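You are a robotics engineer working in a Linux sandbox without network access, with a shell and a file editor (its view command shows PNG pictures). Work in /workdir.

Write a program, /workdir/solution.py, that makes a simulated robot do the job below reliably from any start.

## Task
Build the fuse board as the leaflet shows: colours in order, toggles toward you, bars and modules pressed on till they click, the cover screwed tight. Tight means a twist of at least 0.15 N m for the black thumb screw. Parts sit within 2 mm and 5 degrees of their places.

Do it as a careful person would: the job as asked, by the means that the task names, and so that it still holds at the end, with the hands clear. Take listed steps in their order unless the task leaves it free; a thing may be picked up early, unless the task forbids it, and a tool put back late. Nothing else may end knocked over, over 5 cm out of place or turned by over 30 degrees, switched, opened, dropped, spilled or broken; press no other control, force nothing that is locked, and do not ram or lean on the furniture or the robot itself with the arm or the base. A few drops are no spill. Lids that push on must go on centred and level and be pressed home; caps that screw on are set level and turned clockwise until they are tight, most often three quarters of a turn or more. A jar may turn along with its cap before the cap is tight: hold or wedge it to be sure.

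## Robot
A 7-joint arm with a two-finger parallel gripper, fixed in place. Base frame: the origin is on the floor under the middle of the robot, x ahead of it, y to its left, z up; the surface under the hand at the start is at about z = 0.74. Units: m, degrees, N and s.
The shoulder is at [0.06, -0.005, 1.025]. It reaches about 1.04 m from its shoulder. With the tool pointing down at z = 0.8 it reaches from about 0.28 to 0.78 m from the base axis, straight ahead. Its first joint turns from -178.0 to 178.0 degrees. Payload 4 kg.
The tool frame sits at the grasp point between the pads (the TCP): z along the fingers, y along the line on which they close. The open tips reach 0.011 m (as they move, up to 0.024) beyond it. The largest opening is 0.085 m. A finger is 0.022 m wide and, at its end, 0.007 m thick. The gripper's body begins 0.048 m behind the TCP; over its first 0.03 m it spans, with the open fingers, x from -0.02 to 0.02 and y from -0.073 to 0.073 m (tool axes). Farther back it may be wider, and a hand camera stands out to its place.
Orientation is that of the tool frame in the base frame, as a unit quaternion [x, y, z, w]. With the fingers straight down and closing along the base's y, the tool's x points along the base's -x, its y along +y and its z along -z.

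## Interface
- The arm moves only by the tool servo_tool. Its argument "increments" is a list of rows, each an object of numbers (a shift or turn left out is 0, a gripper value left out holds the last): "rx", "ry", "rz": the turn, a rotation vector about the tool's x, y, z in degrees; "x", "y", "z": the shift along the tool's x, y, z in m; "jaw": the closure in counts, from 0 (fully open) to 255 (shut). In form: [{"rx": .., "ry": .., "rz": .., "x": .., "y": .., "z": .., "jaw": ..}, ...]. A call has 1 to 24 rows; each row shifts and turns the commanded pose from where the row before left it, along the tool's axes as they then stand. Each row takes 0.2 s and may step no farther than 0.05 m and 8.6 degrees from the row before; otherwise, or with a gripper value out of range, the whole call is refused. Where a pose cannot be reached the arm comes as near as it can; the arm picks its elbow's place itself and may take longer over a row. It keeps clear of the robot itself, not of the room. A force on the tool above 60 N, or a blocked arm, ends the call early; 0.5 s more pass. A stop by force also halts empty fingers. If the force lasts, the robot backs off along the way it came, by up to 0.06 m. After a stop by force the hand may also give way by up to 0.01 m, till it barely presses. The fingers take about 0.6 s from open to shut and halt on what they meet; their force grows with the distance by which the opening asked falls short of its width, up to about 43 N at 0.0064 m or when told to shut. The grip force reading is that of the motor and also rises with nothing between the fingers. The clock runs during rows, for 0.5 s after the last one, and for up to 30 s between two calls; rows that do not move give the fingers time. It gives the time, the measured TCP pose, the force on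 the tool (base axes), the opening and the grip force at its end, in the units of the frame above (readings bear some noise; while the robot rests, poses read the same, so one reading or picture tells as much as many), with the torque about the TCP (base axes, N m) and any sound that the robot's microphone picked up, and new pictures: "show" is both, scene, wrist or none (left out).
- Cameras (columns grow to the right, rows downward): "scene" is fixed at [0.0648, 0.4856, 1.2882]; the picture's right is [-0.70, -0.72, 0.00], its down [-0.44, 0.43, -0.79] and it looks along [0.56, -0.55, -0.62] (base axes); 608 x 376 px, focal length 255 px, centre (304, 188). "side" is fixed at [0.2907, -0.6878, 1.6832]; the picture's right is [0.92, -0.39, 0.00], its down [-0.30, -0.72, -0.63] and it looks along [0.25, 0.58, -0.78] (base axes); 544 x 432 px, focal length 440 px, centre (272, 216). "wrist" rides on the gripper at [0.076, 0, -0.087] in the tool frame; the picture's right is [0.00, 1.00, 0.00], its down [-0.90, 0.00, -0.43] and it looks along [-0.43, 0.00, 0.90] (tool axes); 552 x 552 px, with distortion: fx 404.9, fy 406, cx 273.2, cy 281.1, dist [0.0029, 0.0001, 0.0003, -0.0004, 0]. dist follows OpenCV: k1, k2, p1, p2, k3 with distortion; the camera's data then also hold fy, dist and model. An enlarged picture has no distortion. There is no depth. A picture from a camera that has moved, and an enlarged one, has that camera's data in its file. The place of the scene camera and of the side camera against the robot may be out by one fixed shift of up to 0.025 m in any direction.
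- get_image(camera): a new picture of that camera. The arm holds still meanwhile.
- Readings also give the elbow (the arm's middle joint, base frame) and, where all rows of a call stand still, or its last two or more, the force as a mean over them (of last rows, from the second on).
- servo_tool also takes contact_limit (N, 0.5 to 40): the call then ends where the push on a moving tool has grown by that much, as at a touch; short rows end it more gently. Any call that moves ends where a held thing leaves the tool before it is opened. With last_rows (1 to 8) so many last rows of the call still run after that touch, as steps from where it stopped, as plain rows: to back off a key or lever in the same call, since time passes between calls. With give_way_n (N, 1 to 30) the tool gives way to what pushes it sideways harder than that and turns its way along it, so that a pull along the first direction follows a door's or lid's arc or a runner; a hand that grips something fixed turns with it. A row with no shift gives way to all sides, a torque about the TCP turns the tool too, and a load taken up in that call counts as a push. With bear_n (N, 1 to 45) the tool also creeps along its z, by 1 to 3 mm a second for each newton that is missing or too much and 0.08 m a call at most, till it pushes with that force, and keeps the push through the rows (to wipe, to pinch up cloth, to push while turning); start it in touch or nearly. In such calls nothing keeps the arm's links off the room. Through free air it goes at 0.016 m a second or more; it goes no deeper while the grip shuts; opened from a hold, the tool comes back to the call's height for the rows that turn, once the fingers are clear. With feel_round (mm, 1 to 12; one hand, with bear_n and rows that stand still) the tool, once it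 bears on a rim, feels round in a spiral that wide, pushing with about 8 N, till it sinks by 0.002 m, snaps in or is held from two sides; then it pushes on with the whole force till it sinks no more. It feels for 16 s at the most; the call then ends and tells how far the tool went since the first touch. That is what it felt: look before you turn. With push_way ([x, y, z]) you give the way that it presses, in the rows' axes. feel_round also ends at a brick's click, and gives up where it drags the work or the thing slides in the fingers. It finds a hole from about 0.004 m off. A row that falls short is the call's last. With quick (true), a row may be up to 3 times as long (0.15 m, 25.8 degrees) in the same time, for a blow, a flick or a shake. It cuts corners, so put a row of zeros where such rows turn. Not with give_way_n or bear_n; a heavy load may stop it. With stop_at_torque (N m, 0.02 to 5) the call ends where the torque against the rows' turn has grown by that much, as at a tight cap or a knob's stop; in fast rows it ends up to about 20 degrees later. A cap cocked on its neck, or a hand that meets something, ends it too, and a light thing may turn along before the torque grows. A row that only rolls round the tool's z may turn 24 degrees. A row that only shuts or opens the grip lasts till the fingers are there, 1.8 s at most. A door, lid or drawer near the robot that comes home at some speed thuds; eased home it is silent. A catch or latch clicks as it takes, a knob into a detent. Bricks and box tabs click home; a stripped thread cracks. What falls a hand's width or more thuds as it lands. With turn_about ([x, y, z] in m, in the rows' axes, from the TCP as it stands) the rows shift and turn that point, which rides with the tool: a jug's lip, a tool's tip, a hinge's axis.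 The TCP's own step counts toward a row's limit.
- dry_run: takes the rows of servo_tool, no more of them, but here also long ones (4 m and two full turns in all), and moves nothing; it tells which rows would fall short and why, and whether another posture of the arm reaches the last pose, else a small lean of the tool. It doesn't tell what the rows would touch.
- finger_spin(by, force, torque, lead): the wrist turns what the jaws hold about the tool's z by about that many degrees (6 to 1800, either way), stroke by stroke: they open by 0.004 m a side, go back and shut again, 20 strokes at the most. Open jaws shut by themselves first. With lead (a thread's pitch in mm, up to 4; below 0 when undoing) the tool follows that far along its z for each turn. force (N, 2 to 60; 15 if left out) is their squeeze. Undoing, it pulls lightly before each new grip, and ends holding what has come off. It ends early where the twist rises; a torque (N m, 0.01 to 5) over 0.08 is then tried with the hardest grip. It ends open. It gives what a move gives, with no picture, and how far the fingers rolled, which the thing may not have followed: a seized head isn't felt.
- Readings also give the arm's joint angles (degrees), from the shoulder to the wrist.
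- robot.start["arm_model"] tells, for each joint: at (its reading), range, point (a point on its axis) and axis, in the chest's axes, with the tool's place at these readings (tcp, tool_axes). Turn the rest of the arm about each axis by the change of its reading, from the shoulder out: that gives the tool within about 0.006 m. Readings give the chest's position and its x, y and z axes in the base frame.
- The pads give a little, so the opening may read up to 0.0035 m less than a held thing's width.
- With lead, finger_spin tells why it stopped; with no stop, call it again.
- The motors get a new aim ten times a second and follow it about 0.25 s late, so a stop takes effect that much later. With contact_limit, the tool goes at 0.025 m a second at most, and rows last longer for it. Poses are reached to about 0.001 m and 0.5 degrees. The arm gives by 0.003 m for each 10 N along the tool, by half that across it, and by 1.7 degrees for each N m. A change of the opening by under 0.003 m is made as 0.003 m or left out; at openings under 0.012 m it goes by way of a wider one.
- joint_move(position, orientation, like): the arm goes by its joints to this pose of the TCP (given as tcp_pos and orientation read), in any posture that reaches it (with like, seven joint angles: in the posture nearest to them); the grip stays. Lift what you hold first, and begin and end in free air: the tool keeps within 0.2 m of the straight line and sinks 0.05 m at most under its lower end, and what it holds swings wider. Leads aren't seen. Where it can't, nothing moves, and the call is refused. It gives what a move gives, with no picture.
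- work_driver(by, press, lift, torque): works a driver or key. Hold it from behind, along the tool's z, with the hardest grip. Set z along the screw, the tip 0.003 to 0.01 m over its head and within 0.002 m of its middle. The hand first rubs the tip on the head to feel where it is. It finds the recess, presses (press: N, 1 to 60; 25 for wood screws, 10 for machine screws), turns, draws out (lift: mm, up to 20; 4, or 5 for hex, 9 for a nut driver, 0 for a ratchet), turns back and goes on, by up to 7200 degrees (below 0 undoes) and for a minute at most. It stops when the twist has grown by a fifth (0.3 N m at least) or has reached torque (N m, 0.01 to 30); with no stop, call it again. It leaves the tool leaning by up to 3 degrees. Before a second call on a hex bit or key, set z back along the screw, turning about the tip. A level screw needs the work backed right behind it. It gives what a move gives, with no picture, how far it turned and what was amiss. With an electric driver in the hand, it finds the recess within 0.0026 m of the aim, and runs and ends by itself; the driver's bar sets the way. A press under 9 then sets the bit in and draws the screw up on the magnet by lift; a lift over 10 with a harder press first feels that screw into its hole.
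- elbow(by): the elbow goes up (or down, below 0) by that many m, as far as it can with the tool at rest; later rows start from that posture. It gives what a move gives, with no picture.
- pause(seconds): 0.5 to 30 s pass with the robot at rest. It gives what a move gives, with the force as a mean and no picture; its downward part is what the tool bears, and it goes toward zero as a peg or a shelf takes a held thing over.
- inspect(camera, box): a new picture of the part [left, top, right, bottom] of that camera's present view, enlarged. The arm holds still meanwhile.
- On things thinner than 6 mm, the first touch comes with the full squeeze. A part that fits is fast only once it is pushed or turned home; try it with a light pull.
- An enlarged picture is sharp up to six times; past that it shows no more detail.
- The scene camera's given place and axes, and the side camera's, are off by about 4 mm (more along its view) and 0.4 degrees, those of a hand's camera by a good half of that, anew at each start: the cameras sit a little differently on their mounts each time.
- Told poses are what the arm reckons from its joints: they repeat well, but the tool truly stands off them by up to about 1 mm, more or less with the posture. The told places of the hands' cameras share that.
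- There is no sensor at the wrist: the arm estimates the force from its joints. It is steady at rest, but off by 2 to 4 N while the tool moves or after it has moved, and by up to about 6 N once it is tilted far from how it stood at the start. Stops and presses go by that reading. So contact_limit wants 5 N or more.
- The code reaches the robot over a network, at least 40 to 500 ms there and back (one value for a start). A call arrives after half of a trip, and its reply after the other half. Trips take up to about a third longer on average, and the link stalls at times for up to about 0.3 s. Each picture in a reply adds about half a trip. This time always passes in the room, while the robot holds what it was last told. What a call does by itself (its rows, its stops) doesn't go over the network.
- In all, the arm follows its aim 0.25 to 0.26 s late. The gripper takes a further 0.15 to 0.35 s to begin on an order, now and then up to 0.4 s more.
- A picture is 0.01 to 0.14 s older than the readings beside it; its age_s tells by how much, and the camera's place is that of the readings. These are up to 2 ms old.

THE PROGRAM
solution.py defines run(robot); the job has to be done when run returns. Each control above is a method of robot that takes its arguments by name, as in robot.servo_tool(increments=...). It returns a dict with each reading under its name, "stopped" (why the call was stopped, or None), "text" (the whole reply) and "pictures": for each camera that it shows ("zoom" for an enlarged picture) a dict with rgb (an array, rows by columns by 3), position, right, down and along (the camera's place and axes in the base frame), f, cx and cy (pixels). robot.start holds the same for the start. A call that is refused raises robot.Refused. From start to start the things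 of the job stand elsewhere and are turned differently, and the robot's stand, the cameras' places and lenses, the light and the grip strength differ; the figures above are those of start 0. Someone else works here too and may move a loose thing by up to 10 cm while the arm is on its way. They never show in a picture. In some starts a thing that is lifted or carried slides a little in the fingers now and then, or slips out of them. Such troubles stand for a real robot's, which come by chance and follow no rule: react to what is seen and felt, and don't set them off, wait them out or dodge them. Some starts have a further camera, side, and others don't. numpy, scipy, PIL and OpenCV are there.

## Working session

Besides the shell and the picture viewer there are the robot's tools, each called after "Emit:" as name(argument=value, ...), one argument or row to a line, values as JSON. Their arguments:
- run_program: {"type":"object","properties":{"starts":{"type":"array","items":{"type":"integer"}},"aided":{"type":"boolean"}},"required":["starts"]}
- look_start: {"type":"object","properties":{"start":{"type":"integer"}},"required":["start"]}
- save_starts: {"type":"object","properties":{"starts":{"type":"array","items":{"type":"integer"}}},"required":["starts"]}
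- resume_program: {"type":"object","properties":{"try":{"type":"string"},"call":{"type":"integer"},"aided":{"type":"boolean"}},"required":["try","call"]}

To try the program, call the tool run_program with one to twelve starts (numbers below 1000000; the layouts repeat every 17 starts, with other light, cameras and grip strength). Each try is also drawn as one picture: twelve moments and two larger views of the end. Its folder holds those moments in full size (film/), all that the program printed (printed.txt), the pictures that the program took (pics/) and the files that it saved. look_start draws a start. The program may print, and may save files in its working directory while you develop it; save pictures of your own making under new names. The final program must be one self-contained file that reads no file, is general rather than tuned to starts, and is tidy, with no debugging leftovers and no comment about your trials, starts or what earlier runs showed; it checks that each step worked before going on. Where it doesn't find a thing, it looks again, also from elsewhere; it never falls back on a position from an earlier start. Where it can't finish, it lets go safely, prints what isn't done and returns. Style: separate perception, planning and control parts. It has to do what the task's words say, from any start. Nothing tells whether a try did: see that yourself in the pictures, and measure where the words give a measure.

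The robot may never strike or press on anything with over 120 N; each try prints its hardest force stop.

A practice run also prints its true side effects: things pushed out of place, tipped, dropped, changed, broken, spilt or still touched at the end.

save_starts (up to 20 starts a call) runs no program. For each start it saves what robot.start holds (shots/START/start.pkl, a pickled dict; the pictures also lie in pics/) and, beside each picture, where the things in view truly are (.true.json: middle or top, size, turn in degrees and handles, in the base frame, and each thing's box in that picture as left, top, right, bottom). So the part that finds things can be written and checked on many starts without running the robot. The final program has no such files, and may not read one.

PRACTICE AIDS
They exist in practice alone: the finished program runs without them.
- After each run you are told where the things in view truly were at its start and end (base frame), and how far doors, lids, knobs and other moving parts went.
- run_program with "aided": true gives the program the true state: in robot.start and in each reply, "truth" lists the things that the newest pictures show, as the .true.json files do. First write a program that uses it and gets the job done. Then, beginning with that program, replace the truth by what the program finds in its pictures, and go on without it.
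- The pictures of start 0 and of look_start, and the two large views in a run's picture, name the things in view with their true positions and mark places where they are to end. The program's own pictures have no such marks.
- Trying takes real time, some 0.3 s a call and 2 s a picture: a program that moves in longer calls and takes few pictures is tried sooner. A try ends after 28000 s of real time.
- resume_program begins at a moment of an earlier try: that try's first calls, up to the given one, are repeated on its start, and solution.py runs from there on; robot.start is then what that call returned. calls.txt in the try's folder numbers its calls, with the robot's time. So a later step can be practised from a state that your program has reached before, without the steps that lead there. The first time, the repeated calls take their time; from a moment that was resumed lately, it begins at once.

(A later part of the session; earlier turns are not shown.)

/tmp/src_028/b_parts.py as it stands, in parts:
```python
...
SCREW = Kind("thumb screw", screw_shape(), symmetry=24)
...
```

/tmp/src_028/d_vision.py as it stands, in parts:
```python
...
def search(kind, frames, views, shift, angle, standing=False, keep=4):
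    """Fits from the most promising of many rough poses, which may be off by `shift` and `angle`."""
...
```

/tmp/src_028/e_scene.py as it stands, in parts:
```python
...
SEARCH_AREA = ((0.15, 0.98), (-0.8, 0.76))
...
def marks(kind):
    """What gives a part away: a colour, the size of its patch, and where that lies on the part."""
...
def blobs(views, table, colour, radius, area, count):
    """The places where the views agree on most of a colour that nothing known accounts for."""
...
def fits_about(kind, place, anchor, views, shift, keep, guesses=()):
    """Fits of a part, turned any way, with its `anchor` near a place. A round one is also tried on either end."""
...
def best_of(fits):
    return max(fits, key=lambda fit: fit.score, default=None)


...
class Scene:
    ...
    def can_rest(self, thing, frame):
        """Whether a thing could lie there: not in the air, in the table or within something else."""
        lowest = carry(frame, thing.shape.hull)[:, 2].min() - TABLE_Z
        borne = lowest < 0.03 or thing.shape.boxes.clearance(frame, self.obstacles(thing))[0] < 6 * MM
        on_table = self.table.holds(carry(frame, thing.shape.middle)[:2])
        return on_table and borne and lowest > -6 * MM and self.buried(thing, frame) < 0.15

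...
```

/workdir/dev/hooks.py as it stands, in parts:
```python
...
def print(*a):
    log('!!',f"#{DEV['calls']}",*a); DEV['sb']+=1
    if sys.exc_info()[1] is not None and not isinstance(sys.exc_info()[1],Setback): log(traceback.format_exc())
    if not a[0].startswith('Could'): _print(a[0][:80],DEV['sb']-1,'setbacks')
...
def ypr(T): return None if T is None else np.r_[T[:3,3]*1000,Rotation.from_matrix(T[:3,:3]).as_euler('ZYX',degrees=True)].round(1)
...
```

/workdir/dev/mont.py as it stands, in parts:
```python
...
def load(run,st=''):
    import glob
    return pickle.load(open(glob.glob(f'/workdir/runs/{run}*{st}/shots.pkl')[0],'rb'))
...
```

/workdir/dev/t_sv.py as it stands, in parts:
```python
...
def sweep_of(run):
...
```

```bash
cd /workdir && cat src/a_geometry.py src/c_arm.py
```

```text
"""Builds a fuse board: finds the parts with the hand's camera, fits them in the leaflet's order, screws the cover on.

The file runs from geometry and the kit's shapes, through perception and planning, to control and the job itself."""

import collections
import contextlib
import functools
import itertools
import math

import cv2
import numpy as np
from scipy import linalg, ndimage
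from scipy.spatial import ConvexHull
from scipy.spatial.transform import Rotation

MM = 0.001
X, Y, Z = np.eye(3)
TABLE_Z = 0.74


# ======================================================================================
# Geometry: poses are 4 x 4 matrices, shapes are unions of convex solids
# ======================================================================================

def pose(position=(0, 0, 0), rotation=None):
    out = np.eye(4)
    out[:3, 3] = position
    if rotation is not None:
        out[:3, :3] = rotation
    return out


def turn(axis, degrees):
    return Rotation.from_rotvec(np.asarray(axis, float) * math.radians(degrees)).as_matrix()


def turned(axis, degrees):
    return pose(rotation=turn(axis, degrees))


def shift_mm(x=0.0, y=0.0, z=0.0):
    return pose((x * MM, y * MM, z * MM))


def raised(frame, height):
    return pose((0, 0, height)) @ frame


def inverse(frame):
    return pose(-frame[:3, :3].T @ frame[:3, 3], frame[:3, :3].T)


def carry(frame, points):
    return np.asarray(points) @ frame[:3, :3].T + frame[:3, 3]


def rotvec(rotation):
    return Rotation.from_matrix(rotation).as_rotvec()


def twist(frame):
    """Shift and rotation vector of a pose, as six numbers."""
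    return np.r_[frame[:3, 3], rotvec(frame[:3, :3])]


def untwist(six):
    return pose(six[:3], Rotation.from_rotvec(six[3:]).as_matrix())


def squared(frame):
    """The same pose, rid of the rounding errors that its axes have gathered."""
    return untwist(twist(frame))


def gap(a, b, point=(0, 0, 0)):
    """How far two poses of one body are apart: metres at a point of the body, and degrees."""
    return (float(np.linalg.norm(carry(a, point) - carry(b, point))),
            math.degrees(np.linalg.norm(rotvec(a[:3, :3].T @ b[:3, :3]))))


def unit(vector):
    return vector / np.maximum(np.linalg.norm(vector, axis=-1, keepdims=True), 1e-12)


def heading(vector):
    return math.degrees(math.atan2(vector[1], vector[0]))


def angle_between(a, b):
    return math.degrees(math.acos(np.clip(unit(a) @ unit(b), -1, 1)))


def wrap(degrees):
    return (degrees + 180) % 360 - 180


class Solid:
    """A convex body of one colour, from its corners in mm. Paint is a solid too thin to touch."""

    def __init__(self, corners_mm, colour, paint=False):
        self.corners = np.array(corners_mm, float) * MM
        self.colour, self.paint = colour, paint
        hull = ConvexHull(self.corners)
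        keys = np.round(hull.equations * (1e4, 1e4, 1e4, 1e6)) + 0.0
        _, first, face = np.unique(keys, axis=0, return_index=True, return_inverse=True)
        face = face.ravel()
        self.planes = hull.equations[first]
        self.edges = [(*np.delete(hull.simplices[k], j), face[k], face[other])
                      for k in range(len(face)) for j, other in enumerate(hull.neighbors[k])
                      if face[k] < face[other]]
        self.low, self.high = self.corners.min(0), self.corners.max(0)

    def holds(self, points):
        return (points @ self.planes[:, :3].T + self.planes[:, 3]).max(-1) < 0


def block(x, y, z, colour, bevel=0.0):
    """A box over the ranges x, y and z; a single number means that far to either side of zero."""
    ranges = np.array([(-r, r) if np.isscalar(r) else r for r in (x, y, z)], float)
    middle, half = ranges.mean(1), abs(ranges[:, 1] - ranges[:, 0]) / 2
    signs = np.array(list(itertools.product((-1, 1), repeat=3)))
    insets = (1 - np.eye(3)) * bevel if bevel else np.zeros((1, 3))
    return Solid([middle + sign * (half - inset) for sign in signs for inset in insets], colour)


def patch(x, y, z, colour):
    """Paint over the ranges x and y, on a level face at height z."""
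    solid = block(x, y, (z - 0.05, z + 0.05), colour)
    solid.paint = True
    return solid


def prism(outline, axis, ends, colour):
    """An outline in the two other coordinates, drawn out along axis 0, 1 or 2."""
    return Solid([np.insert(np.array(p, float), axis, end) for p in outline for end in ends], colour)


def lathe(centre, axis, profile, colour, sides=16, paint=False):
    """A body of revolution from (radius, place along the axis) pairs."""
    ring = [(math.cos(a), math.sin(a)) for a in np.arange(sides) * 2 * math.pi / sides]
    return Solid([np.insert(np.add(centre, np.multiply(radius, spoke)), axis, place)
                  for radius, place in profile for spoke in ring], colour, paint)


def disc(centre, axis, place, radius, colour):
    return lathe(centre, axis, [(radius, place - 0.05), (radius, place + 0.05)], colour, paint=True)


class Shape:
    """A rigid thing: its solids, the boxes that bound them, and points on its edges and faces."""

    def __init__(self, solids, spacing=2 * MM):
        self.solids, self.spacing = solids, spacing
        self.bodies = [s for s in solids if not s.paint]
        self.corners = np.vstack([s.corners for s in self.bodies])
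        self.middle = (self.corners.min(0) + self.corners.max(0)) / 2
        self.hull = self.corners[ConvexHull(self.corners).vertices]
        self.radius = np.linalg.norm(self.corners - self.middle, axis=1).max()
        self.boxes = Boxes(np.array([(s.low + s.high) / 2 for s in self.bodies]),
                           np.tile(np.eye(3), (len(self.bodies), 1, 1)),
                           np.array([(s.high - s.low) / 2 for s in self.bodies]))
        low, high = self.corners.min(0), self.corners.max(0)
        self.outline = Boxes(self.middle[None], np.eye(3)[None], (high - low)[None] / 2)
        filling = np.random.default_rng(0).uniform(low, high, (1000, 3))
        self.filling = filling[self.holds(filling)]
        self._sample_edges()

    def holds(self, points):
        inside = np.zeros(points.shape[:-1], bool)
        for solid in self.bodies:
            near = ((points > solid.low) & (points < solid.high)).all(-1)
            inside[near] |= solid.holds(points[near])
        return inside

    def _sample_edges(self):
        """Keeps the edges that show on the union: not buried ones, nor seams in a flat face."""
        rows = []
        for solid in self.solids:
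            for i, j, f, g in solid.edges:
                a, b = solid.corners[i], solid.corners[j]
                length = np.linalg.norm(b - a)
                if length < 0.7 * MM:
                    continue
                count = max(1, round(length / (self.spacing / 2 if solid.paint else self.spacing)))
                for t in (np.arange(count) + 0.5) / count:
                    rows.append((*(a + t * (b - a)), *((b - a) / length), *solid.planes[f, :3],
                                 *solid.planes[g, :3], solid.paint))
        rows = np.array(rows)
        points, along, first = rows[:, :3], rows[:, 3:6], rows[:, 6:9]
        angles = (np.arange(16) + 0.5) * math.pi / 8
        ring = (np.cos(angles)[:, None] * first[:, None]
                + np.sin(angles)[:, None] * np.cross(along, first)[:, None])
        buried = self.holds(points[:, None] + 0.2 * MM * ring).sum(1)
        rows = rows[np.where(rows[:, 12], ~self.holds(points) & (buried < 14), (buried != 8) & (buried < 14))]
        self.edge_points, self.edge_along = rows[:, :3], rows[:, 3:6]
        self.edge_normals = rows[:, 6:12].reshape(-1, 2, 3)
        self.edge_sharp = (self.edge_normals[:, 0] * self.edge_normals[:, 1]).sum(1) < 0.75

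    def hides(self, eye, points):
        """Which points this shape hides from the eye (all in the shape's frame)."""
        if len(points) > 1500:
            return np.concatenate([self.hides(eye, half) for half in np.array_split(points, 2)])
        hidden = np.zeros(len(points), bool)
        rays = points - eye
        reach = 1 - 0.3 * MM / np.linalg.norm(rays, axis=1)
        for solid, crossed in zip(self.bodies, self.boxes.crossed(eye, rays, reach).T):
            if crossed.any():
                hidden[crossed] |= ray_hits(solid.planes, eye, rays[crossed], reach[crossed])
        return hidden


def ray_hits(planes, eye, rays, reach):
    """Whether rays from the eye pass through a convex body before the fraction `reach` of them."""
    rate = rays @ planes[:, :3].T
    rate = np.where(abs(rate) < 1e-12, 1e-12, rate)
    cut = -(planes[:, :3] @ eye + planes[:, 3] + 0.02 * MM) / rate
    enter = np.where(rate < 0, cut, 0).max(1)
    leave = np.where(rate > 0, cut, np.inf).min(1)
    return (enter < leave) & (enter < reach)


class Boxes:
    """A set of oriented boxes: centres, axes (as columns) and half sizes."""

    def __init__(self, centres, axes, halves):
        self.centres, self.axes, self.halves = centres, axes, halves

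    def __len__(self):
        return len(self.centres)

    def __getitem__(self, chosen):
        return Boxes(self.centres[chosen], self.axes[chosen], self.halves[chosen])

    def __add__(self, other):
        return Boxes(*(np.concatenate([getattr(self, field), getattr(other, field)])
                       for field in ("centres", "axes", "halves")))

    @staticmethod
    def none():
        return Boxes(np.zeros((0, 3)), np.zeros((0, 3, 3)), np.zeros((0, 3)))

    def at(self, frame):
        return Boxes(carry(frame, self.centres), frame[:3, :3] @ self.axes, self.halves)

    def grown(self, margin):
        return Boxes(self.centres, self.axes, self.halves + margin)

    def extents(self):
        return (abs(self.axes) @ self.halves[..., None])[..., 0]

    def lowest(self):
        return (self.centres - self.extents())[:, 2].min()

    def crossed(self, eye, rays, reach):
        """For each ray and box, whether the ray enters the box before the fraction `reach` of it."""
        start = np.einsum("bi,bij->bj", eye - self.centres, self.axes)
        rate = (rays @ self.axes.transpose(1, 0, 2).reshape(3, -1)).reshape(len(rays), len(self), 3)
        rate = np.where(abs(rate) < 1e-12, 1e-12, rate)
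        middle, span = -start / rate, self.halves / abs(rate)
        enter, leave = (middle - span).max(2), (middle + span).min(2)
        return (enter < leave) & (leave > 0) & (enter < reach[:, None])

    def clearance(self, frames, others, most=0.02):
        """For each frame, the least gap (up to `most`) between these boxes there and the others."""
        frames = np.asarray(frames).reshape(-1, 4, 4)
        least = np.full(len(frames), most)
        if not len(others) or not len(self) or not len(frames):
            return least
        if len(frames) > 400:
            return np.concatenate([self.clearance(frames[k:k + 400], others, most) for k in range(0, len(frames), 400)])
        centres = np.einsum("fij,bj->fbi", frames[:, :3, :3], self.centres) + frames[:, None, :3, 3]
        axes = frames[:, None, :3, :3] @ self.axes
        extents = (abs(axes) @ self.halves[..., None])[..., 0] + most
        spans = others.extents()
        close = ((others.centres + spans > (centres - extents).min((0, 1)))
                 & (others.centres - spans < (centres + extents).max((0, 1)))).all(1)
        others, spans = others[close], spans[close]
        near = np.ones((len(frames), len(self), len(others)), bool)
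        for k in range(3):
            near &= abs(centres[..., k, None] - others.centres[:, k]) < extents[..., k, None] + spans[:, k]
        f, b, o = np.nonzero(near)
        np.minimum.at(least, f, box_gaps(centres[f, b], axes[f, b], self.halves[b],
                                         others.centres[o], others.axes[o], others.halves[o]))
        return least


def box_gaps(centre_a, axes_a, half_a, centre_b, axes_b, half_b):
    """The widest gap between pairs of boxes along their separating axes; negative if they overlap."""
    rotation = axes_a.transpose(0, 2, 1) @ axes_b
    size = abs(rotation)
    offset = np.einsum("nij,ni->nj", axes_a, centre_b - centre_a)
    widest = np.maximum(
        (abs(offset) - half_a - np.einsum("nij,nj->ni", size, half_b)).max(1, initial=-1),
        (abs(np.einsum("nij,ni->nj", rotation, offset)) - half_b
         - np.einsum("nij,ni->nj", size, half_a)).max(1, initial=-1))
    for i, j in itertools.product(range(3), repeat=2):
        i1, i2, j1, j2 = (i + 1) % 3, (i + 2) % 3, (j + 1) % 3, (j + 2) % 3
        length = np.sqrt(np.maximum(1 - rotation[:, i, j] ** 2, 1e-9))
        apart = (abs(offset[:, i2] * rotation[:, i1, j] - offset[:, i1] * rotation[:, i2, j])
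                 - half_a[:, i1] * size[:, i2, j] - half_a[:, i2] * size[:, i1, j]
                 - half_b[:, j1] * size[:, i, j2] - half_b[:, j2] * size[:, i, j1])
        widest = np.maximum(widest, np.where(length > 0.02, apart / length, -1))
    return widest


# ======================================================================================
# The robot's own body: gripper outline and arm kinematics
# ======================================================================================

FULL_OPENING = 85.3 * MM
PAD_HALF_WIDTH = 11 * MM


def tip_reach(opening):
    """How far the finger tips stand out beyond the TCP at this opening."""
    return math.sqrt((57.5 * MM) ** 2 - (opening / 2 - 5.7 * MM) ** 2) - 33.1 * MM


def finger_boxes(opening):
    """Both fingers with their links, in the tool frame."""
    face, tip = opening / 2 / MM, tip_reach(opening) / MM
    rows = []
    for side in (-1, 1):
        rows += [((0, side * (face + 4), tip - 19), 0, (11, 4, 19)),
                 ((0, side * (face + 10.5), tip - 22), 0, (7.5, 3, 19)),
                 ((0, side * (face + 16.6), tip - 29), side * 20.5, (9, 6, 24)),
                 ((0, side * (face + 16), tip - 49), 0, (17, 16, 10)),
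                 ((0, side * (face + 77) / 2, (tip - 150) / 2), 0, (20, (71 - face) / 2, (tip + 38) / 2))]
    return boxes_from(rows)


def boxes_from(rows):
    return Boxes(np.array([r[0] for r in rows], float) * MM, np.array([turn(X, r[1]) for r in rows]),
                 np.array([r[2] for r in rows], float) * MM)


PALM_BOXES = boxes_from([((0, 0, -74), 0, (20, 45, 26)),
                         ((0, 0, -120), 0, (39, 40, 24)),
                         ((-45, 0, -103), 0, (11, 18, 20)),
                         ((80, 0, -97), 0, (20, 22, 20)),
                         ((50, 0, -115), 0, (16, 12, 12)),
                         ((55, 0, -150), 0, (23, 46, 14)),
                         ((0, 0, -205), 0, (46, 46, 62)),
                         ((0, 0, -310), 0, (62, 62, 52))])


@functools.lru_cache(maxsize=None)
def hand_boxes(opening):
    return finger_boxes(opening) + PALM_BOXES


def lean(tools):
    """How far tool poses are from pointing straight down, in degrees."""
    return np.degrees(np.arccos(np.clip(-tools[..., 2, 2], -1, 1)))


class Arm:
    """Closed-form kinematics of the arm, near enough to judge reach and to choose a posture."""

    SWIVELS = np.radians(np.arange(-60, 61, 10))
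    MARGINS = (6, 6, 6, 3, 30, 4, 12)

    def __init__(self, start):
        model = start["arm_model"]
        points = np.array(model["point"]) + start["chest position"]
        self.shoulder = points[1]
        self.upper = np.linalg.norm(points[3] - points[1])
        self.fore = np.linalg.norm(points[5] - points[3])
        self.hand = np.linalg.norm(np.array(model["tcp"]) - model["point"][5])
        self.limits = np.array(model["range"])
        chain = np.eye(3)
        for angle, axis in zip(model["at"], (Z, Y, -Z, Y, -Z, Y, -Z)):
            chain = chain @ turn(axis, angle)
        self.flange = chain.T @ np.array(model["tool_axes"]).T

    def _wrist(self, frames):
        """Where the wrist is from the shoulder, and how far."""
        wrist = frames[:, :3, 3] - self.hand * frames[:, :3, 2] - self.shoulder
        return wrist, np.linalg.norm(wrist, axis=1)

    def bend(self, frames):
        """The least angle between tool and forearm, wherever the elbow is. The wrist winds up where it passes zero."""
        wrist, span = self._wrist(frames)
        cosines = ((frames[:, :3, 2] * unit(wrist)).sum(1),
                   (span ** 2 + self.fore ** 2 - self.upper ** 2) / (2 * span * self.fore))
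        tool, forearm = np.degrees(np.arccos(np.clip(cosines, -1, 1)))
        return tool - forearm

    def postures(self, frames):
        """For each tool pose, the best joint angles and their strain; the strain is inf out of reach."""
        frames = np.asarray(frames).reshape(-1, 4, 4)
        wrist, span = self._wrist(frames)
        spare, bend = self.upper + self.fore - span, self.bend(frames)
        line = unit(wrist)
        across = unit(np.cross(Z, line))
        along = np.minimum((self.upper ** 2 - self.fore ** 2 + span ** 2) / (2 * span), self.upper)
        out = np.sqrt(self.upper ** 2 - along ** 2)
        elbow = (along[:, None] * line)[:, None] + out[:, None, None] * (
            np.cos(self.SWIVELS)[:, None] * np.cross(line, across)[:, None]
            + np.sin(self.SWIVELS)[:, None] * across[:, None])
        q1, q2, first = self._swing(unit(elbow))
        q3, q4, second = self._swing(np.einsum("fsji,fsj->fsi", first, unit(wrist[:, None] - elbow)))
        rest = (first @ second).swapaxes(-1, -2) @ (frames[:, None, :3, :3] @ self.flange.T)
        q5, q6, third = self._swing(rest[..., 2])
        roll = third.swapaxes(-1, -2) @ rest
        q7 = np.arctan2(roll[..., 1, 0], roll[..., 0, 0])
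        joints = np.degrees(np.stack([q1, q2, -q3, q4, -q5, q6, -q7], -1))
        leaning_back = abs(joints[..., 2:3]) > 90
        joints = np.where(leaning_back, wrap(joints * (1, -1, 1, 1, 1, 1, 1) + (180, 0, 180, 0, 0, 0, 0)), joints)
        room = np.minimum(joints - self.limits[:, 0], self.limits[:, 1] - joints)
        strain = ((np.maximum(1 - room / (30, 20, 30, 15, 60, 15, 50), 0) ** 2).sum(-1) * 2
                  + (joints[..., 2] / 90) ** 2 * 0.5 + self.SWIVELS ** 2 * 1.2)
        best = np.arange(len(frames)), (strain + 100 * (room < self.MARGINS).any(-1)).argmin(1)
        strain = strain[best] + np.maximum(1 - spare / 0.04, 0) ** 2 + 1.5 * np.maximum((25 - bend) / 17, 0) ** 2
        out_of_reach = (room[best] < self.MARGINS).any(-1) | (spare < 0.006) | (bend < -15)
        return joints[best], np.where(out_of_reach, np.inf, strain)

    def strain(self, frames):
        return self.postures(frames)[1]

    @staticmethod
    def _swing(direction):
        """The turns about z and then y that take z onto the direction, and their rotation."""
        about_z = np.arctan2(direction[..., 1], direction[..., 0])
        about_y = np.arccos(np.clip(direction[..., 2], -1, 1))
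        side = np.stack([-np.sin(about_z), np.cos(about_z), 0 * about_z], -1)
        return about_z, about_y, np.stack([np.cross(side, direction), side, direction], -1)
```

```bash
cd /workdir && cat src/b_parts.py
```

```text
# ======================================================================================
# The kit, in mm. Each part's z points up as it is fitted, and its y to the rear of the case
# ======================================================================================

SIDES = (-1, 1)
PITCH = 18
BAR_PITCH = 11
RAIL_Y = -22
FLOOR_Z = 23.5
WALL_Z = 54
NOTCH_X = (-90, -30, 30, 90)
POST_X = 123
KNOB_TOP = 17.5 * MM
KNOB_WIDTH = 25.4 * MM
THREAD_PITCH = 0.8 * MM


def frustum(levels, colour, x=0.0, y=0.0):
    """Rectangles about one upright axis, given as (half length, half width, height)."""
    return Solid([(x + i * a, y + j * b, z) for a, b, z in levels for i in SIDES for j in SIDES], colour)


def fence(x, y, half_x, half_y, thick, z, colour):
    return ([block((x - half_x, x + half_x), (y + s * (half_y - thick), y + s * half_y), z, colour) for s in SIDES]
            + [block((x + s * (half_x - thick), x + s * half_x), (y - half_y + thick, y + half_y - thick), z, colour)
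               for s in SIDES])


def case_shape():
    solids = [block(146, 96, (0, 20), "wood", bevel=1.5), block(137, 84, (20, FLOOR_Z), "white"),
              block(137, (-84, -81), (FLOOR_Z, WALL_Z), "white"), block(134, (81, 84), (FLOOR_Z, 32), "white"),
              block(108, (RAIL_Y - 13.5, RAIL_Y + 13.5), (FLOOR_Z, 24.5), "steel")]
    stops = [-134] + [x + s * 11 for x in NOTCH_X for s in SIDES] + [134]
    solids += [block(stops[k:k + 2], (81, 84), (32, WALL_Z), "white") for k in range(0, 10, 2)]
    for s, label in zip(SIDES, ("blue", "green")):
        solids += [block((s * 134, s * 137), (-81, 84), (FLOOR_Z, WALL_Z), "white"),
                   block((s * 12, s * 100), (42, 56), (FLOOR_Z, 33), "white"),
                   disc((s * 24, 49), 2, 33, 3.05, "black"), disc((s * 88, 49), 2, 33, 3.05, "black"),
                   patch((s * 50.5, s * 61.5), (27.5, 38.5), FLOOR_Z, label),
                   block(108, (RAIL_Y + s * 12.7, RAIL_Y + s * 17.5), (29.5, 30.5), "steel"),
                   prism([(s * 108.4, FLOOR_Z), (s * 114.2, FLOOR_Z), (s * 114.2, 43.5), (s * 112.3, 45.5),
                          (s * 110.3, 45.5), (s * 108.4, 43.5)], 1, (RAIL_Y - 22, RAIL_Y + 22), "black"),
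                   lathe((s * POST_X, RAIL_Y), 2, [(6.5, FLOOR_Z), (6.5, 88)], "white", sides=20),
                   disc((s * POST_X, RAIL_Y), 2, 88, 4.15, "brass"),
                   disc((s * POST_X, RAIL_Y), 2, 88.05, 2.75, "black")]
    return Shape(solids, 3 * MM)


def cover_shape():
    top = (34, 36.6)
    solids = fence(0, 0, 137, 84, 3, (0, 34), "white")
    solids += [block(137, (-84, RAIL_Y - 23.3), top, "white"), block(137, (RAIL_Y + 23.3, 84), top, "white"),
               frustum([(45, 7, 36.6), (45, 7, 52.6), (43, 5, 54.6)], "grey", y=25)]
    for s in SIDES:
        solids += [block((s * 108.8, s * 137), (RAIL_Y - 23.3, RAIL_Y + 23.3), top, "white"),
                   disc((s * POST_X, RAIL_Y), 2, 36.6, 3.1, "black")]
    return Shape(solids, 3 * MM)


def housing(half_width, half_length, colour, bevel):
    """What breakers and blanks share: two feet astride the rail, the shoulders and the nose."""
    foot, middle = (half_length - 17.9) / 2, (half_length + 17.9) / 2
    nose = [(half_width, 22.5, 42), (half_width, 22.5, 68), (half_width - bevel[0], 22.5 - bevel[1], 70)]
    feet = [(half_width - 1.2, foot - 1.8, 0), (half_width, foot, 2.7), (half_width, foot, 6)]
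    return ([block(half_width, half_length, (6, 42), colour), frustum(nose, colour)]
            + [frustum(feet, colour, y=s * middle) for s in SIDES])


def module_shape(poles):
    half = poles * PITCH / 2 - 0.2
    solids = housing(half, 41, "white", (0, 1.9))
    solids += [prism([(-17, 70), (-3, 70), (-11, 78), (-15.5, 77)], 0, (2.2 - half, half - 2.2), "own"),
               patch(half - 1, (12.5, 20), 70, "own")]
    for x in (np.arange(poles) - (poles - 1) / 2) * PITCH:
        solids += [patch((x - 4.5, x + 4.5), (-35.3, -30.7), 42, "black"), disc((x, 32.7), 2, 42.5, 3.1, "steel")]
    return Shape(solids)


def entry_shape():
    solids = [block(10.65, 1.85, (3.2, 25.7), "black")]
    for s in SIDES:
        cheek = [(s * 1.85, 25.7), (s * 7, 25.7), (s * 7, 0), (s * 3.6, 0), (s * 1.85, 3.1)]
        solids += [prism(cheek, 0, (-15, 15), "black"), disc((0, 13.7), 1, s * 7.2, 7.4, "black")]
    return Shape(solids, 1.2 * MM)


def bar_shape():
    solids = [block(42, 7, (0, 15), "own", bevel=1), block(38.5, 3.65, (14, 21.6), "brass")]
    solids += [lathe((s * 32, 0), 2, [(2.95, 0), (2.95, -6.2), (1.7, -8)], "own", sides=12) for s in SIDES]
    solids += [lathe((BAR_PITCH * k, 0), 2, [(2.5, 21.6), (2.5, 23.2)], "steel", sides=10) for k in range(-3, 4)]
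    return Shape(solids)


def comb_shape():
    teeth = [frustum([(4.1, 1.7, 0), (4.1, 1.7, -5.8), (2.5, 0.3, -8.5)], "copper", x=k * PITCH) for k in range(-3, 4)]
    return Shape([block(63, 5, (0, 7), "red", bevel=0.8), block(15, 4.7, (7, 20), "red", bevel=0.8)] + teeth)


def screw_shape():
    return Shape([lathe((0, 0), 2, [(11.3, 5), (12.7, 5.8), (12.7, 15.7), (11.5, 17.5)], "black", sides=24),
                  lathe((0, 0), 2, [(5.5, 0), (5.5, 5)], "steel", sides=12),
                  lathe((0, 0), 2, [(2.45, 0), (2.45, -13.3)], "steel", sides=10)], 1.5 * MM)


BREAKER_NESTS = [(47 * (k - 2.5), 0, 1) for k in range(6)]
WIDE_NESTS = [(-31.5, 114, 2), (-105.5, 114, 2)]
BLANK_NESTS = [(92.5, 114, 1), (36.5, 114, 1)]
ENTRY_NESTS = (-96, -32, 32, 96)


def module_tray_shape():
    solids = [block(142, (-113, 161), (0, 9), "wood")]
    for x, y, poles in BREAKER_NESTS + WIDE_NESTS + BLANK_NESTS:
        half, span = poles * PITCH / 2 + 0.7, (y - 17, y + 17)
        solids += [block((x + s * half, x + s * (half + 6)), span, (9, 26), "wood") for s in SIDES]
        solids.append(block((x - half, x + half), span, (9, 15), "wood"))
    solids += fence(-56, -86, 65, 9, 6, (9, 16), "wood")
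    for x in (52.5, 112.5):
        solids += fence(x, -86, 9, 9, 6, (9, 22.5), "wood")
    return Shape(solids, 4 * MM)


def cover_tray_shape():
    solids = [block(142, (-67, 217), (0, 9), "wood")]
    for x in ENTRY_NESTS:
        solids += fence(x, 0, 20.8, 12.7, 5, (9, 13.5), "wood")
    for s in SIDES:
        solids += fence(s * 64, -47.8, 41.8, 9.7, 6, (9, 17.5), "wood")
    return Shape(solids, 4 * MM)


def leaflet_shape():
    slices = [(z, z * 0.33) for z in np.linspace(0, 295, 7)]
    return Shape([prism([(y0, z0), (200 - y0, z0), (y1, z1), (200 - y1, z1)], 0, (-212.5, 212.5), "white")
                  for (z0, y0), (z1, y1) in zip(slices, slices[1:])], 6 * MM)


class Kind:
    """A sort of thing: its shape, the colour of its marked faces and the turns that leave it alike."""

    def __init__(self, name, shape, colour=None, symmetry=1):
        self.name, self.shape, self.colour = name, shape, colour
        self.symmetries = [turned(Z, 360 * k / symmetry) for k in range(symmetry)]
        self.round = symmetry > 2

    def nearest(self, frame, other):
        """Of the poses that look like `frame`, the one turned least from `other`."""
        return max((frame @ s for s in self.symmetries), key=lambda f: np.sum(f[:3, :3] * other[:3, :3]))

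    def gap(self, a, b):
        distance = gap(a, b, self.shape.middle)[0]
        return distance, angle_between(a[:3, 2], b[:3, 2]) if self.round else gap(self.nearest(a, b), b)[1]


class Thing:
    """One thing on the table, with its last known pose and the doubt about that, in metres.

    Once it has a seat, it moves with the seat's base, and its `place` is its pose on that."""

    def __init__(self, kind, frame=None):
        self.kind, self.shape, self.place = kind, kind.shape, frame
        self.seat = self.last_seen = None
        self.doubt = 2 * MM

    @property
    def frame(self):
        base = np.eye(4) if self.seat is None else self.seat.base.frame
        return None if base is None or self.place is None else base @ self.place

    @frame.setter
    def frame(self, frame):
        self.place = frame if self.seat is None else inverse(self.seat.base.frame) @ frame

    @property
    def middle(self):
        return carry(self.frame, self.shape.middle)

    @property
    def boxes(self):
        """What has to be kept clear of. A loose screw topples at a touch and rolls away, so it gets a wide berth."""
        return self.shape.boxes.at(self.frame).grown(5 * MM if self.kind is SCREW and self.seat is None else 0)

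    def adjust(self, frame, about, error):
        """Moves the thing along the table toward a measured pose, as far as the error of that merits."""
        gain = self.doubt ** 2 / (self.doubt ** 2 + error ** 2)
        step = twist(inverse(about) @ frame @ inverse(self.frame) @ about) * (1, 1, 0, 0, 0, 1)
        self.frame = squared(about @ untwist(gain * step) @ inverse(about) @ self.frame)
        self.doubt *= math.sqrt(1 - gain)

    def settle(self, seat, place):
        self.seat, self.place = seat, place

    def lose(self):
        self.last_seen = self.middle
        self.seat = self.place = None


CASE = Kind("case", case_shape())
COVER = Kind("cover", cover_shape())
MODULE_TRAY = Kind("module tray", module_tray_shape())
COVER_TRAY = Kind("cover tray", cover_tray_shape())
LEAFLET = Kind("leaflet", leaflet_shape())
ONE_POLE, TWO_POLE, BAR = module_shape(1), module_shape(2), bar_shape()
BARS = [Kind(colour + " bar", BAR, colour, symmetry=2) for colour in ("blue", "green")]
MODULES = [Kind("red isolator", TWO_POLE, "red"), Kind("teal leakage module", TWO_POLE, "teal")] + [
    Kind(colour + " breaker", ONE_POLE, colour) for colour in ("black", "yellow", "blue", "orange", "purple", "green")]
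BLANK = Kind("blank", Shape(housing(8.8, 27, "grey", (1.45, 1.45))), symmetry=2)
ENTRY = Kind("cable entry", entry_shape(), symmetry=2)
COMB = Kind("comb", comb_shape(), symmetry=2)
SCREW = Kind("thumb screw", screw_shape(), symmetry=24)
SPOT = Kind("spot", Shape([block(125, 125, (0, 60), "anything")], 0.1))


@functools.lru_cache(maxsize=2)
def assembly(base, *parts):
    """A thing and the parts seated in it, as one kind."""
    solids = list(base.shape.solids)
    for part in parts:
        solids += [Solid(carry(part.place, s.corners) / MM, part.kind.colour if s.colour == "own" else s.colour,
                         s.paint) for s in part.shape.solids]
    return Kind(base.kind.name, Shape(solids, base.shape.spacing)) if parts else base.kind


class Seat:
    """Where a part belongs on another thing, and how it goes in.

    Its heights over home are given in mm: the part passes other things from `depth` on, has to be
    well aimed from `gate` on, and slides freely to below `catch`. There a push of `force` clicks it
    home, or its thread keeps it standing `proud`. `upright` is how much it matters that the hand stands straight."""

    def __init__(self, base, kind, place, depth, catch, gate=None, force=0, proud=0, upright=0.5):
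        self.base, self.kind, self.place, self.force, self.upright = base, kind, shift_mm(*place), force, upright
        self.depth, self.gate, self.catch, self.proud = depth * MM, (gate or depth) * MM, catch * MM, proud * MM
        self.in_row = kind in MODULES or kind is BLANK

    @property
    def frame(self):
        return self.base.frame @ self.place

    def holds(self, place):
        """Whether a part at this pose on the base sits right. A screw only has to stand in its hole."""
        offset = (place - self.place)[:3, 3]
        if self.kind is SCREW:
            return np.linalg.norm(offset[:2]) < 2.2 * MM and offset[2] < self.catch + MM
        distance, angle = self.kind.gap(place, self.place)
        return distance < 2 * MM and angle < 5

    def twins(self):
        """The poses in which the part looks right here, in the frame of the base."""
        return [self.place @ twin for twin in self.kind.symmetries[::3 if self.kind.round else 1]]


def leaflet_seats(case):
    """The seats in the case, in the leaflet's order."""
    seats = [Seat(case, kind, (x, 49, 33), 8, 4.8, force=26) for kind, x in zip(BARS, (-56, 56))]
    seats += [Seat(case, ENTRY, (x, 82.5, 27.8), 26.2, 3.5, upright=4) for x in NOTCH_X]
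    left = -108
    for kind in MODULES + [BLANK] * 2:
        width = PITCH * (2 if kind.shape is TWO_POLE else 1)
        seats.append(Seat(case, kind, (left + width / 2, RAIL_Y, 24.5), 70, 8.5, gate=7, force=28, upright=6))
        left += width
    seats += [Seat(case, COMB, (9, RAIL_Y - 32.7, 66.5), 8.5, 4.5, force=24, upright=6),
              Seat(case, COVER, (0, 0, WALL_Z), 48, 3, gate=7)]
    return seats + [Seat(case, SCREW, (s * POST_X, RAIL_Y, WALL_Z + 36.6), 13.3, 8.2, proud=5, upright=1.5)
                    for s in SIDES]


def comb_stand(module_tray):
    """The slot in the tray that holds the comb upright."""
    return Seat(module_tray, COMB, (-56, -86, 18), 7, 4)
```

```bash
cd /workdir && grep -v '^   #' runs/028_start121/log.txt | sed -n '/fit the thumb screw call/,$p' | cut -c1-330 | head -70; grep -v '^   #' runs/028_start121/log.txt | grep -n 'review' | sed -n '8,20p' | cut -c1-600
```

```text
== 21 fit the thumb screw call 979 t 1869.6 cpu 227 pics 263
 refine thumb screw [981, 983, 985] [499.8 446.  754.2  -1.6  -1.8   2.6] -> [500.3 444.4 752.5   0.4   0.2   0.1] sight3.0 agr0.68 new0.43 sup0.66 mk1.00
 pick thumb screw [  0.    2.5  29.3  90.    0.  180. ] w25 c1.1 lean0
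 last_look 987 [-0.2 -0.3  0. ] sight1.00 agr0.74 sup0.55
 hold 993 [ 0.1  0.   0.4  0.2  0.  -0. ] sup0.63 agr0.71
 hold 996 [ 0.1  0.1 -0.2  0.2 -0.2 -0. ] sup0.59 agr0.74
 adjust [-0.3 -0.5  0.   0.1] gain0.67 err0.5
 line_up lean0 sight0.42 agr0.56 sup0.44 case [521.5 -10.  -90.2] doubt0.4
 holds True [ 0.2 -1.5  5.6 -0.5 -0.1  0.9]
 glance 1005 True sight0.94 agr0.73 sup0.54 sight0.41 agr0.53 sup0.40
== 22 fit the thumb screw call 1005 t 1920.0 cpu 233 pics 270
 refine thumb screw [1007, 1010, 1012] [441.5 159.5 747.2 179.7   6.  -61.7] -> [ 440.6  159.   747.9 -172.6   13.   -59.1] sight3.0 agr0.84 new0.53 sup0.56 mk1.00
 pick thumb screw [  0.  -19.2  16.1  90.  -60.  180. ] w25 c1.3 lean13
 last_look 1014 [ 0.5 -0.5 -0. ] sight0.72 agr0.66 sup0.54
 hold 1020 [-0.5  0.2  0.2  0.2  2.   0.2] sup0.47 agr0.63
 put_down [ 400.   240.   753.3 -160.     0.     0. ] lean58
 hold 1023 [ 0.  -0.  -0.1  0.2  0.2  0.3] sup0.56 agr0.75
 refine thumb screw [1030, 1032, 1034] [ 400.3  240.   751.9 -160.2   -0.2    0.2] -> [ 400.2  240.6  752.3 -154.    -0.2   -0.2] sight3.0 agr0.83 new0.53 sup0.66 mk1.00
 pick thumb screw [  0.    2.5  29.3 -90.    0.  180. ] w25 c1.1 lean0
 last_look 1036 [ 0.1 -0.8  0.1] sight1.00 agr0.77 sup0.51
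 hold 1042 [ 0.1  0.2  0.4  0.3 -0.   0. ] sup0.56 agr0.76
 hold 1046 [-0.   0.  -0.   0.1  0.1 -0. ] sup0.62 agr0.75
 adjust [-0.   0.3  0.1 -0.2] gain0.68 err0.5
 line_up lean0 sight0.24 agr0.32 sup0.46 case [521.8 -10.3 -90.3] doubt0.4
 holds True [ 0.3 -0.3  5.5 -0.7 -0.2 -0.4]
 glance 1055 True sight1.00 agr0.72 sup0.56 sight0.25 agr0.33 sup0.43
== 23 tighten the thumb screw call 1055 t 2018.5 cpu 241 pics 283
 refine thumb screw [1057, 1059] [499.  112.6 835.3   0.6   0.5  -0.1] -> [ 498.5  113.2  835.6 -150.5    0.1   -0. ] sight1.9 agr0.84 new0.50 sup0.59 mk1.00
 refine thumb screw [1222, 1224] [498.9 113.1 829.7 -90.3   0.    0. ] -> [497.6 113.6 830.5 -77.9   0.6   0.1] sight1.9 agr0.85 new0.51 sup0.61 mk1.00
== 24 tighten the thumb screw call 1224 t 2269.5 cpu 243 pics 287
 refine thumb screw [1226, 1228] [ 496.1 -132.8  835.2  179.2   -0.7    0.2] -> [ 498.5 -132.5  835.3    1.5    0.1    0.5] sight1.9 agr0.83 new0.44 sup0.63 mk1.00
 refine thumb screw [1296, 1298] [ 498.1 -132.5  829.7  -90.3    0.     0. ] -> [ 497.  -132.6  830.8  -92.4    0.1   -0.1] sight1.9 agr0.84 new0.49 sup0.63 mk1.00
!! #1298 The fuse board is built.
END calls 1298 t 2443.5 cpu 244 pics 291 MB 306
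19: review [147, 149, 151] [('thumb screw', None)]
20: review [153, 156, 158] [('thumb screw', None)]
105: review [359, 361, 363] [('cable entry', array([681.2, -82.2, 738.2,  18.6,   0.6,   1. ])), ('cable entry', array([ 595.5,   60.1,  820.8,  -85.8,   47.1, -174. ])), ('thumb screw', None)]
118: review [404, 406, 408] [('cable entry', None), ('thumb screw', None)]
133: review [451, 453, 455, 457, 459, 461, 463, 465, 467, 469, 472, 474, 477] [('cable entry', array([ 554.7, -301.3,  749.2,  -89.4,    0.9,   -2.6])), ('thumb screw', array([441.5, 159.5, 747.2, 179.7,   6. , -61.7]))]
```

```bash
cd /workdir && cat dev/show.py; python dev/show.py 028_start121 110,112,114,116,118,120,122,124,126,128,130,132 4 0.7; ls v | head
```

```text
exec(open('/workdir/dev/lib.py').read())
# show.py run n,n,n [cols] [scale] [o]
ims=[]
for n in sys.argv[2].split(','):
    p,sc=getp(sys.argv[1],n)
    im=overlay(p,[(t.kind,t.frame) for t in sc.others()],1,sc.views([p])[0]) if len(sys.argv)>5 else p.rgb.copy()
    cv2.putText(im,n,(5,25),0,0.8,(255,0,0),2); ims.append(im)
mont(ims,int(sys.argv[3]) if len(sys.argv)>3 else 3,'/workdir/v/a.png',float(sys.argv[4]) if len(sys.argv)>4 else 0.7)
a.png
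b.png
leaf.png
s0.png
s17.png
s18.png
s19.png
s20.png
s21.png
s22.png
```

View /workdir/v/a.png

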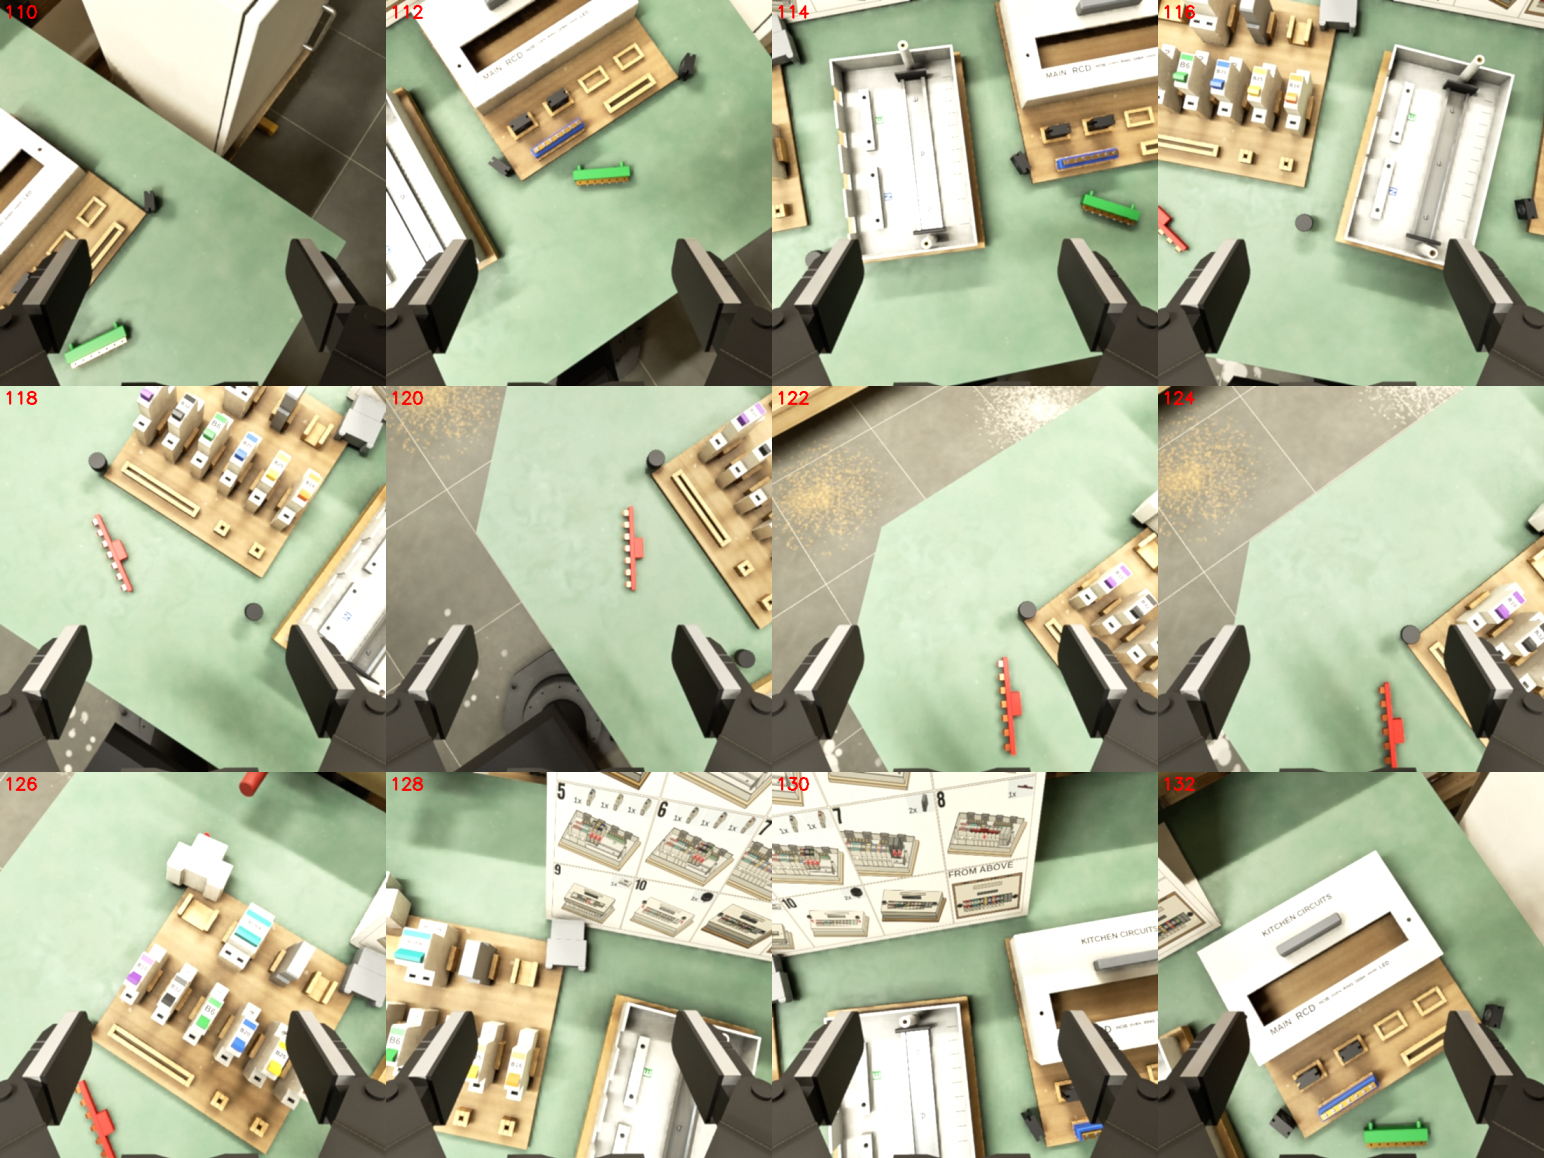

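```bash
cd /workdir && cat > dev/t_x.py <<'EOF'
exec(open('/workdir/dev/t_sv.py').read().split("if __name__")[0])
def fs(f): return f'{f.kind.name} {ypr(f.frame)} sc{f.score:.2f} sight{f.sight:.1f} agr{f.agreement:.2f} new{f.news:.2f} sup{f.support:.2f}'
def sweep13(run):
    log=open(f'/workdir/runs/{run}/log.txt').read()
    n=int(re.search(r'== 1 .*? call (\d+)',log)[1]); s=pickle.load(open(f'/workdir/runs/{run}/state{n}.pkl','rb'))
    sc,P=sweep_of(run); return sc,P,s
for run in sys.argv[1:]:
    sc,P,s=sweep13(run); print(run,len(P),s['gains'])
    for t,f in zip(sc.things,s['frames']):
        if t.kind not in (SCREW,): t.frame=f
    print('final screws',[None if f is None else ypr(f) for t,f in zip(sc.things,s['frames']) if t.kind is SCREW])
    views=sc.views(P)
    for place in blobs(views,sc.table,'black',0.008,SEARCH_AREA,10):
        f=best_of(fits_about(SCREW,place,marks(SCREW)[0][2],views,0.005,2))
        print((place*1000).round(),fs(f),sc.can_rest(sc.parts[-1],f.frame))
EOF
python dev/t_x.py 028_start121 028_start127 028_start141
```

```text
028_start121 13 [0.81 0.83 0.88]
final screws [array([499.8, 446. , 754.2,  -1.6,  -1.8,   2.6]), None]
[500. 445. 764.] thumb screw [499.8 446.  754.2  -1.6  -1.8   2.6] sc3.03 sight4.0 agr0.66 new0.41 sup0.73 True
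[690. -65. 774.] thumb screw [692.1 -54.6 769.7  -3.1 -28.1  33.6] sc2.56 sight2.0 agr0.81 new0.43 sup0.41 False
[495. 440. 786.] thumb screw [506.5 449.7 756.3  -5.5 -41.4  24. ] sc2.69 sight4.1 agr0.64 new0.34 sup0.60 True
[690.  50. 786.] thumb screw [ 693.3   43.5  773.6 -174.6  -29.9   80.2] sc2.55 sight2.7 agr0.86 new0.32 sup0.44 False
[675. -55. 800.] thumb screw [677.9 -52.1 783.  -34.9  18.8   2. ] sc2.47 sight2.4 agr0.83 new0.36 sup0.39 False
[ 690. -420.  774.] thumb screw [ 703.7 -414.5  769.1  -65.    50.9  117.4] sc2.02 sight1.8 agr0.62 new0.15 sup0.38 True
[685.  55. 764.] thumb screw [685.3  46.7 756.9  15.1  50.1 -73.7] sc2.42 sight1.7 agr0.78 new0.31 sup0.41 False
[ 695. -435.  756.] thumb screw [ 711.  -428.8  757.4   42.9  -70.2  -32.6] sc2.18 sight1.2 agr0.66 new0.26 sup0.38 True
[440. 140. 748.] thumb screw [440.  139.4 754.7   6.8   2.4   5.1] sc2.95 sight1.4 agr0.65 new0.32 sup0.74 True
[ 695. -400.  764.] thumb screw [ 698.1 -416.   740.4  -16.6   29.4  -12.3] sc1.96 sight1.7 agr0.59 new0.09 sup0.39 False
028_start127 13 [1.12 1.13 1.17]
final screws [array([464.5, 372.5, 754. , -68.2,  -2.5,   1.5]), array([427.6, 178.7, 752.3,  73.8,   4.4,   1.7])]
[465. 370. 764.] thumb screw [464.5 372.5 754.  -68.2  -2.5   1.5] sc3.21 sight4.0 agr0.65 new0.42 sup0.82 True
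[675. 105. 786.] thumb screw [668.7 120.1 791.   11.9  33.3 110.6] sc2.31 sight4.0 agr0.81 new0.18 sup0.41 True
[ 685. -240.  774.] thumb screw [ 690.7 -220.6  769.   150.3   -7.9 -101.2] sc2.10 sight1.2 agr0.76 new0.40 sup0.22 True
[ 700. -430.  756.] thumb screw [ 710.3 -436.1  754.2 -104.2  -10.2   67.2] sc2.36 sight1.3 agr0.72 new0.34 sup0.40 True
[460. 375. 786.] thumb screw [464.6 372.5 753.9 -68.4  -2.4   2.1] sc3.21 sight4.0 agr0.65 new0.42 sup0.82 True
[ 695. -385.  764.] thumb screw [ 702.9 -405.9  767.8   34.5  -14.  -134.4] sc1.95 sight1.3 agr0.69 new0.30 sup0.23 True
[665. 100. 816.] thumb screw [669.7 115.9 804.2   3.   14.3 103.7] sc2.34 sight3.8 agr0.79 new0.19 sup0.44 True
[ 685. -430.  774.] thumb screw [ 712.4 -433.7  744.1  -44.9   57.   137.7] sc2.11 sight1.2 agr0.64 new0.24 sup0.36 False
[670. 110. 764.] thumb screw [673.2 100.9 771.8  12.7  37.2 -70.6] sc2.27 sight3.5 agr0.85 new0.25 sup0.33 False
[430. 180. 764.] thumb screw [428.  178.4 752.3  -3.9  -0.6  -4.9] sc3.36 sight1.9 agr0.80 new0.46 sup0.80 True
028_start141 13 [1.16 1.1  1.07]
final screws [array([431.6, 433.2, 753. ,   0.2,   0.3,   2.4]), array([388.5, 236.3, 755.5,  62.1, -28.5,  41.7])]
[430. 430. 764.] thumb screw [431.6 433.2 753.    0.2   0.3   2.4] sc3.14 sight3.8 agr0.66 new0.48 sup0.75 True
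[435. 425. 786.] thumb screw [ 430.6  429.5  774.1 -163.7    9.7  164.6] sc2.66 sight3.8 agr0.73 new0.54 sup0.45 True
[ 640. -375.  764.] thumb screw [ 641.8 -391.4  740.2  -30.8   41.9  -29.2] sc2.46 sight1.0 agr0.67 new0.31 sup0.49 False
[505. 160. 774.] thumb screw [513.3 151.3 773.9  -4.  -59.5 -87.2] sc2.14 sight1.9 agr0.68 new0.11 sup0.42 False
[550. 160. 786.] thumb screw [ 537.9  159.3  792.5 -125.5  -35.6 -166.8] sc2.22 sight2.3 agr0.81 new0.21 sup0.35 False
[395. 230. 764.] thumb screw [393.3 229.2 753.2   0.4   0.3   0.2] sc3.10 sight2.0 agr0.64 new0.37 sup0.79 True
[ 625. -180.  756.] thumb screw [ 634.5 -178.1  761.7  132.9  -17.7  179.6] sc2.09 sight0.9 agr0.63 new0.27 sup0.34 False
[ 635. -340.  774.] thumb screw [ 647.9 -356.3  759.8   -0.6  -30.5  -76.3] sc1.88 sight1.4 agr0.55 new0.07 sup0.38 True
[ 640. -195.  764.] thumb screw [ 655.5 -192.4  760.3  -73.8   32.7  123.2] sc2.12 sight0.9 agr0.63 new0.27 sup0.36 False
[560. 160. 764.] thumb screw [549.8 149.4 769.1  18.  -22.2 -93.7] sc2.29 sight1.5 agr0.76 new0.23 sup0.40 False
```

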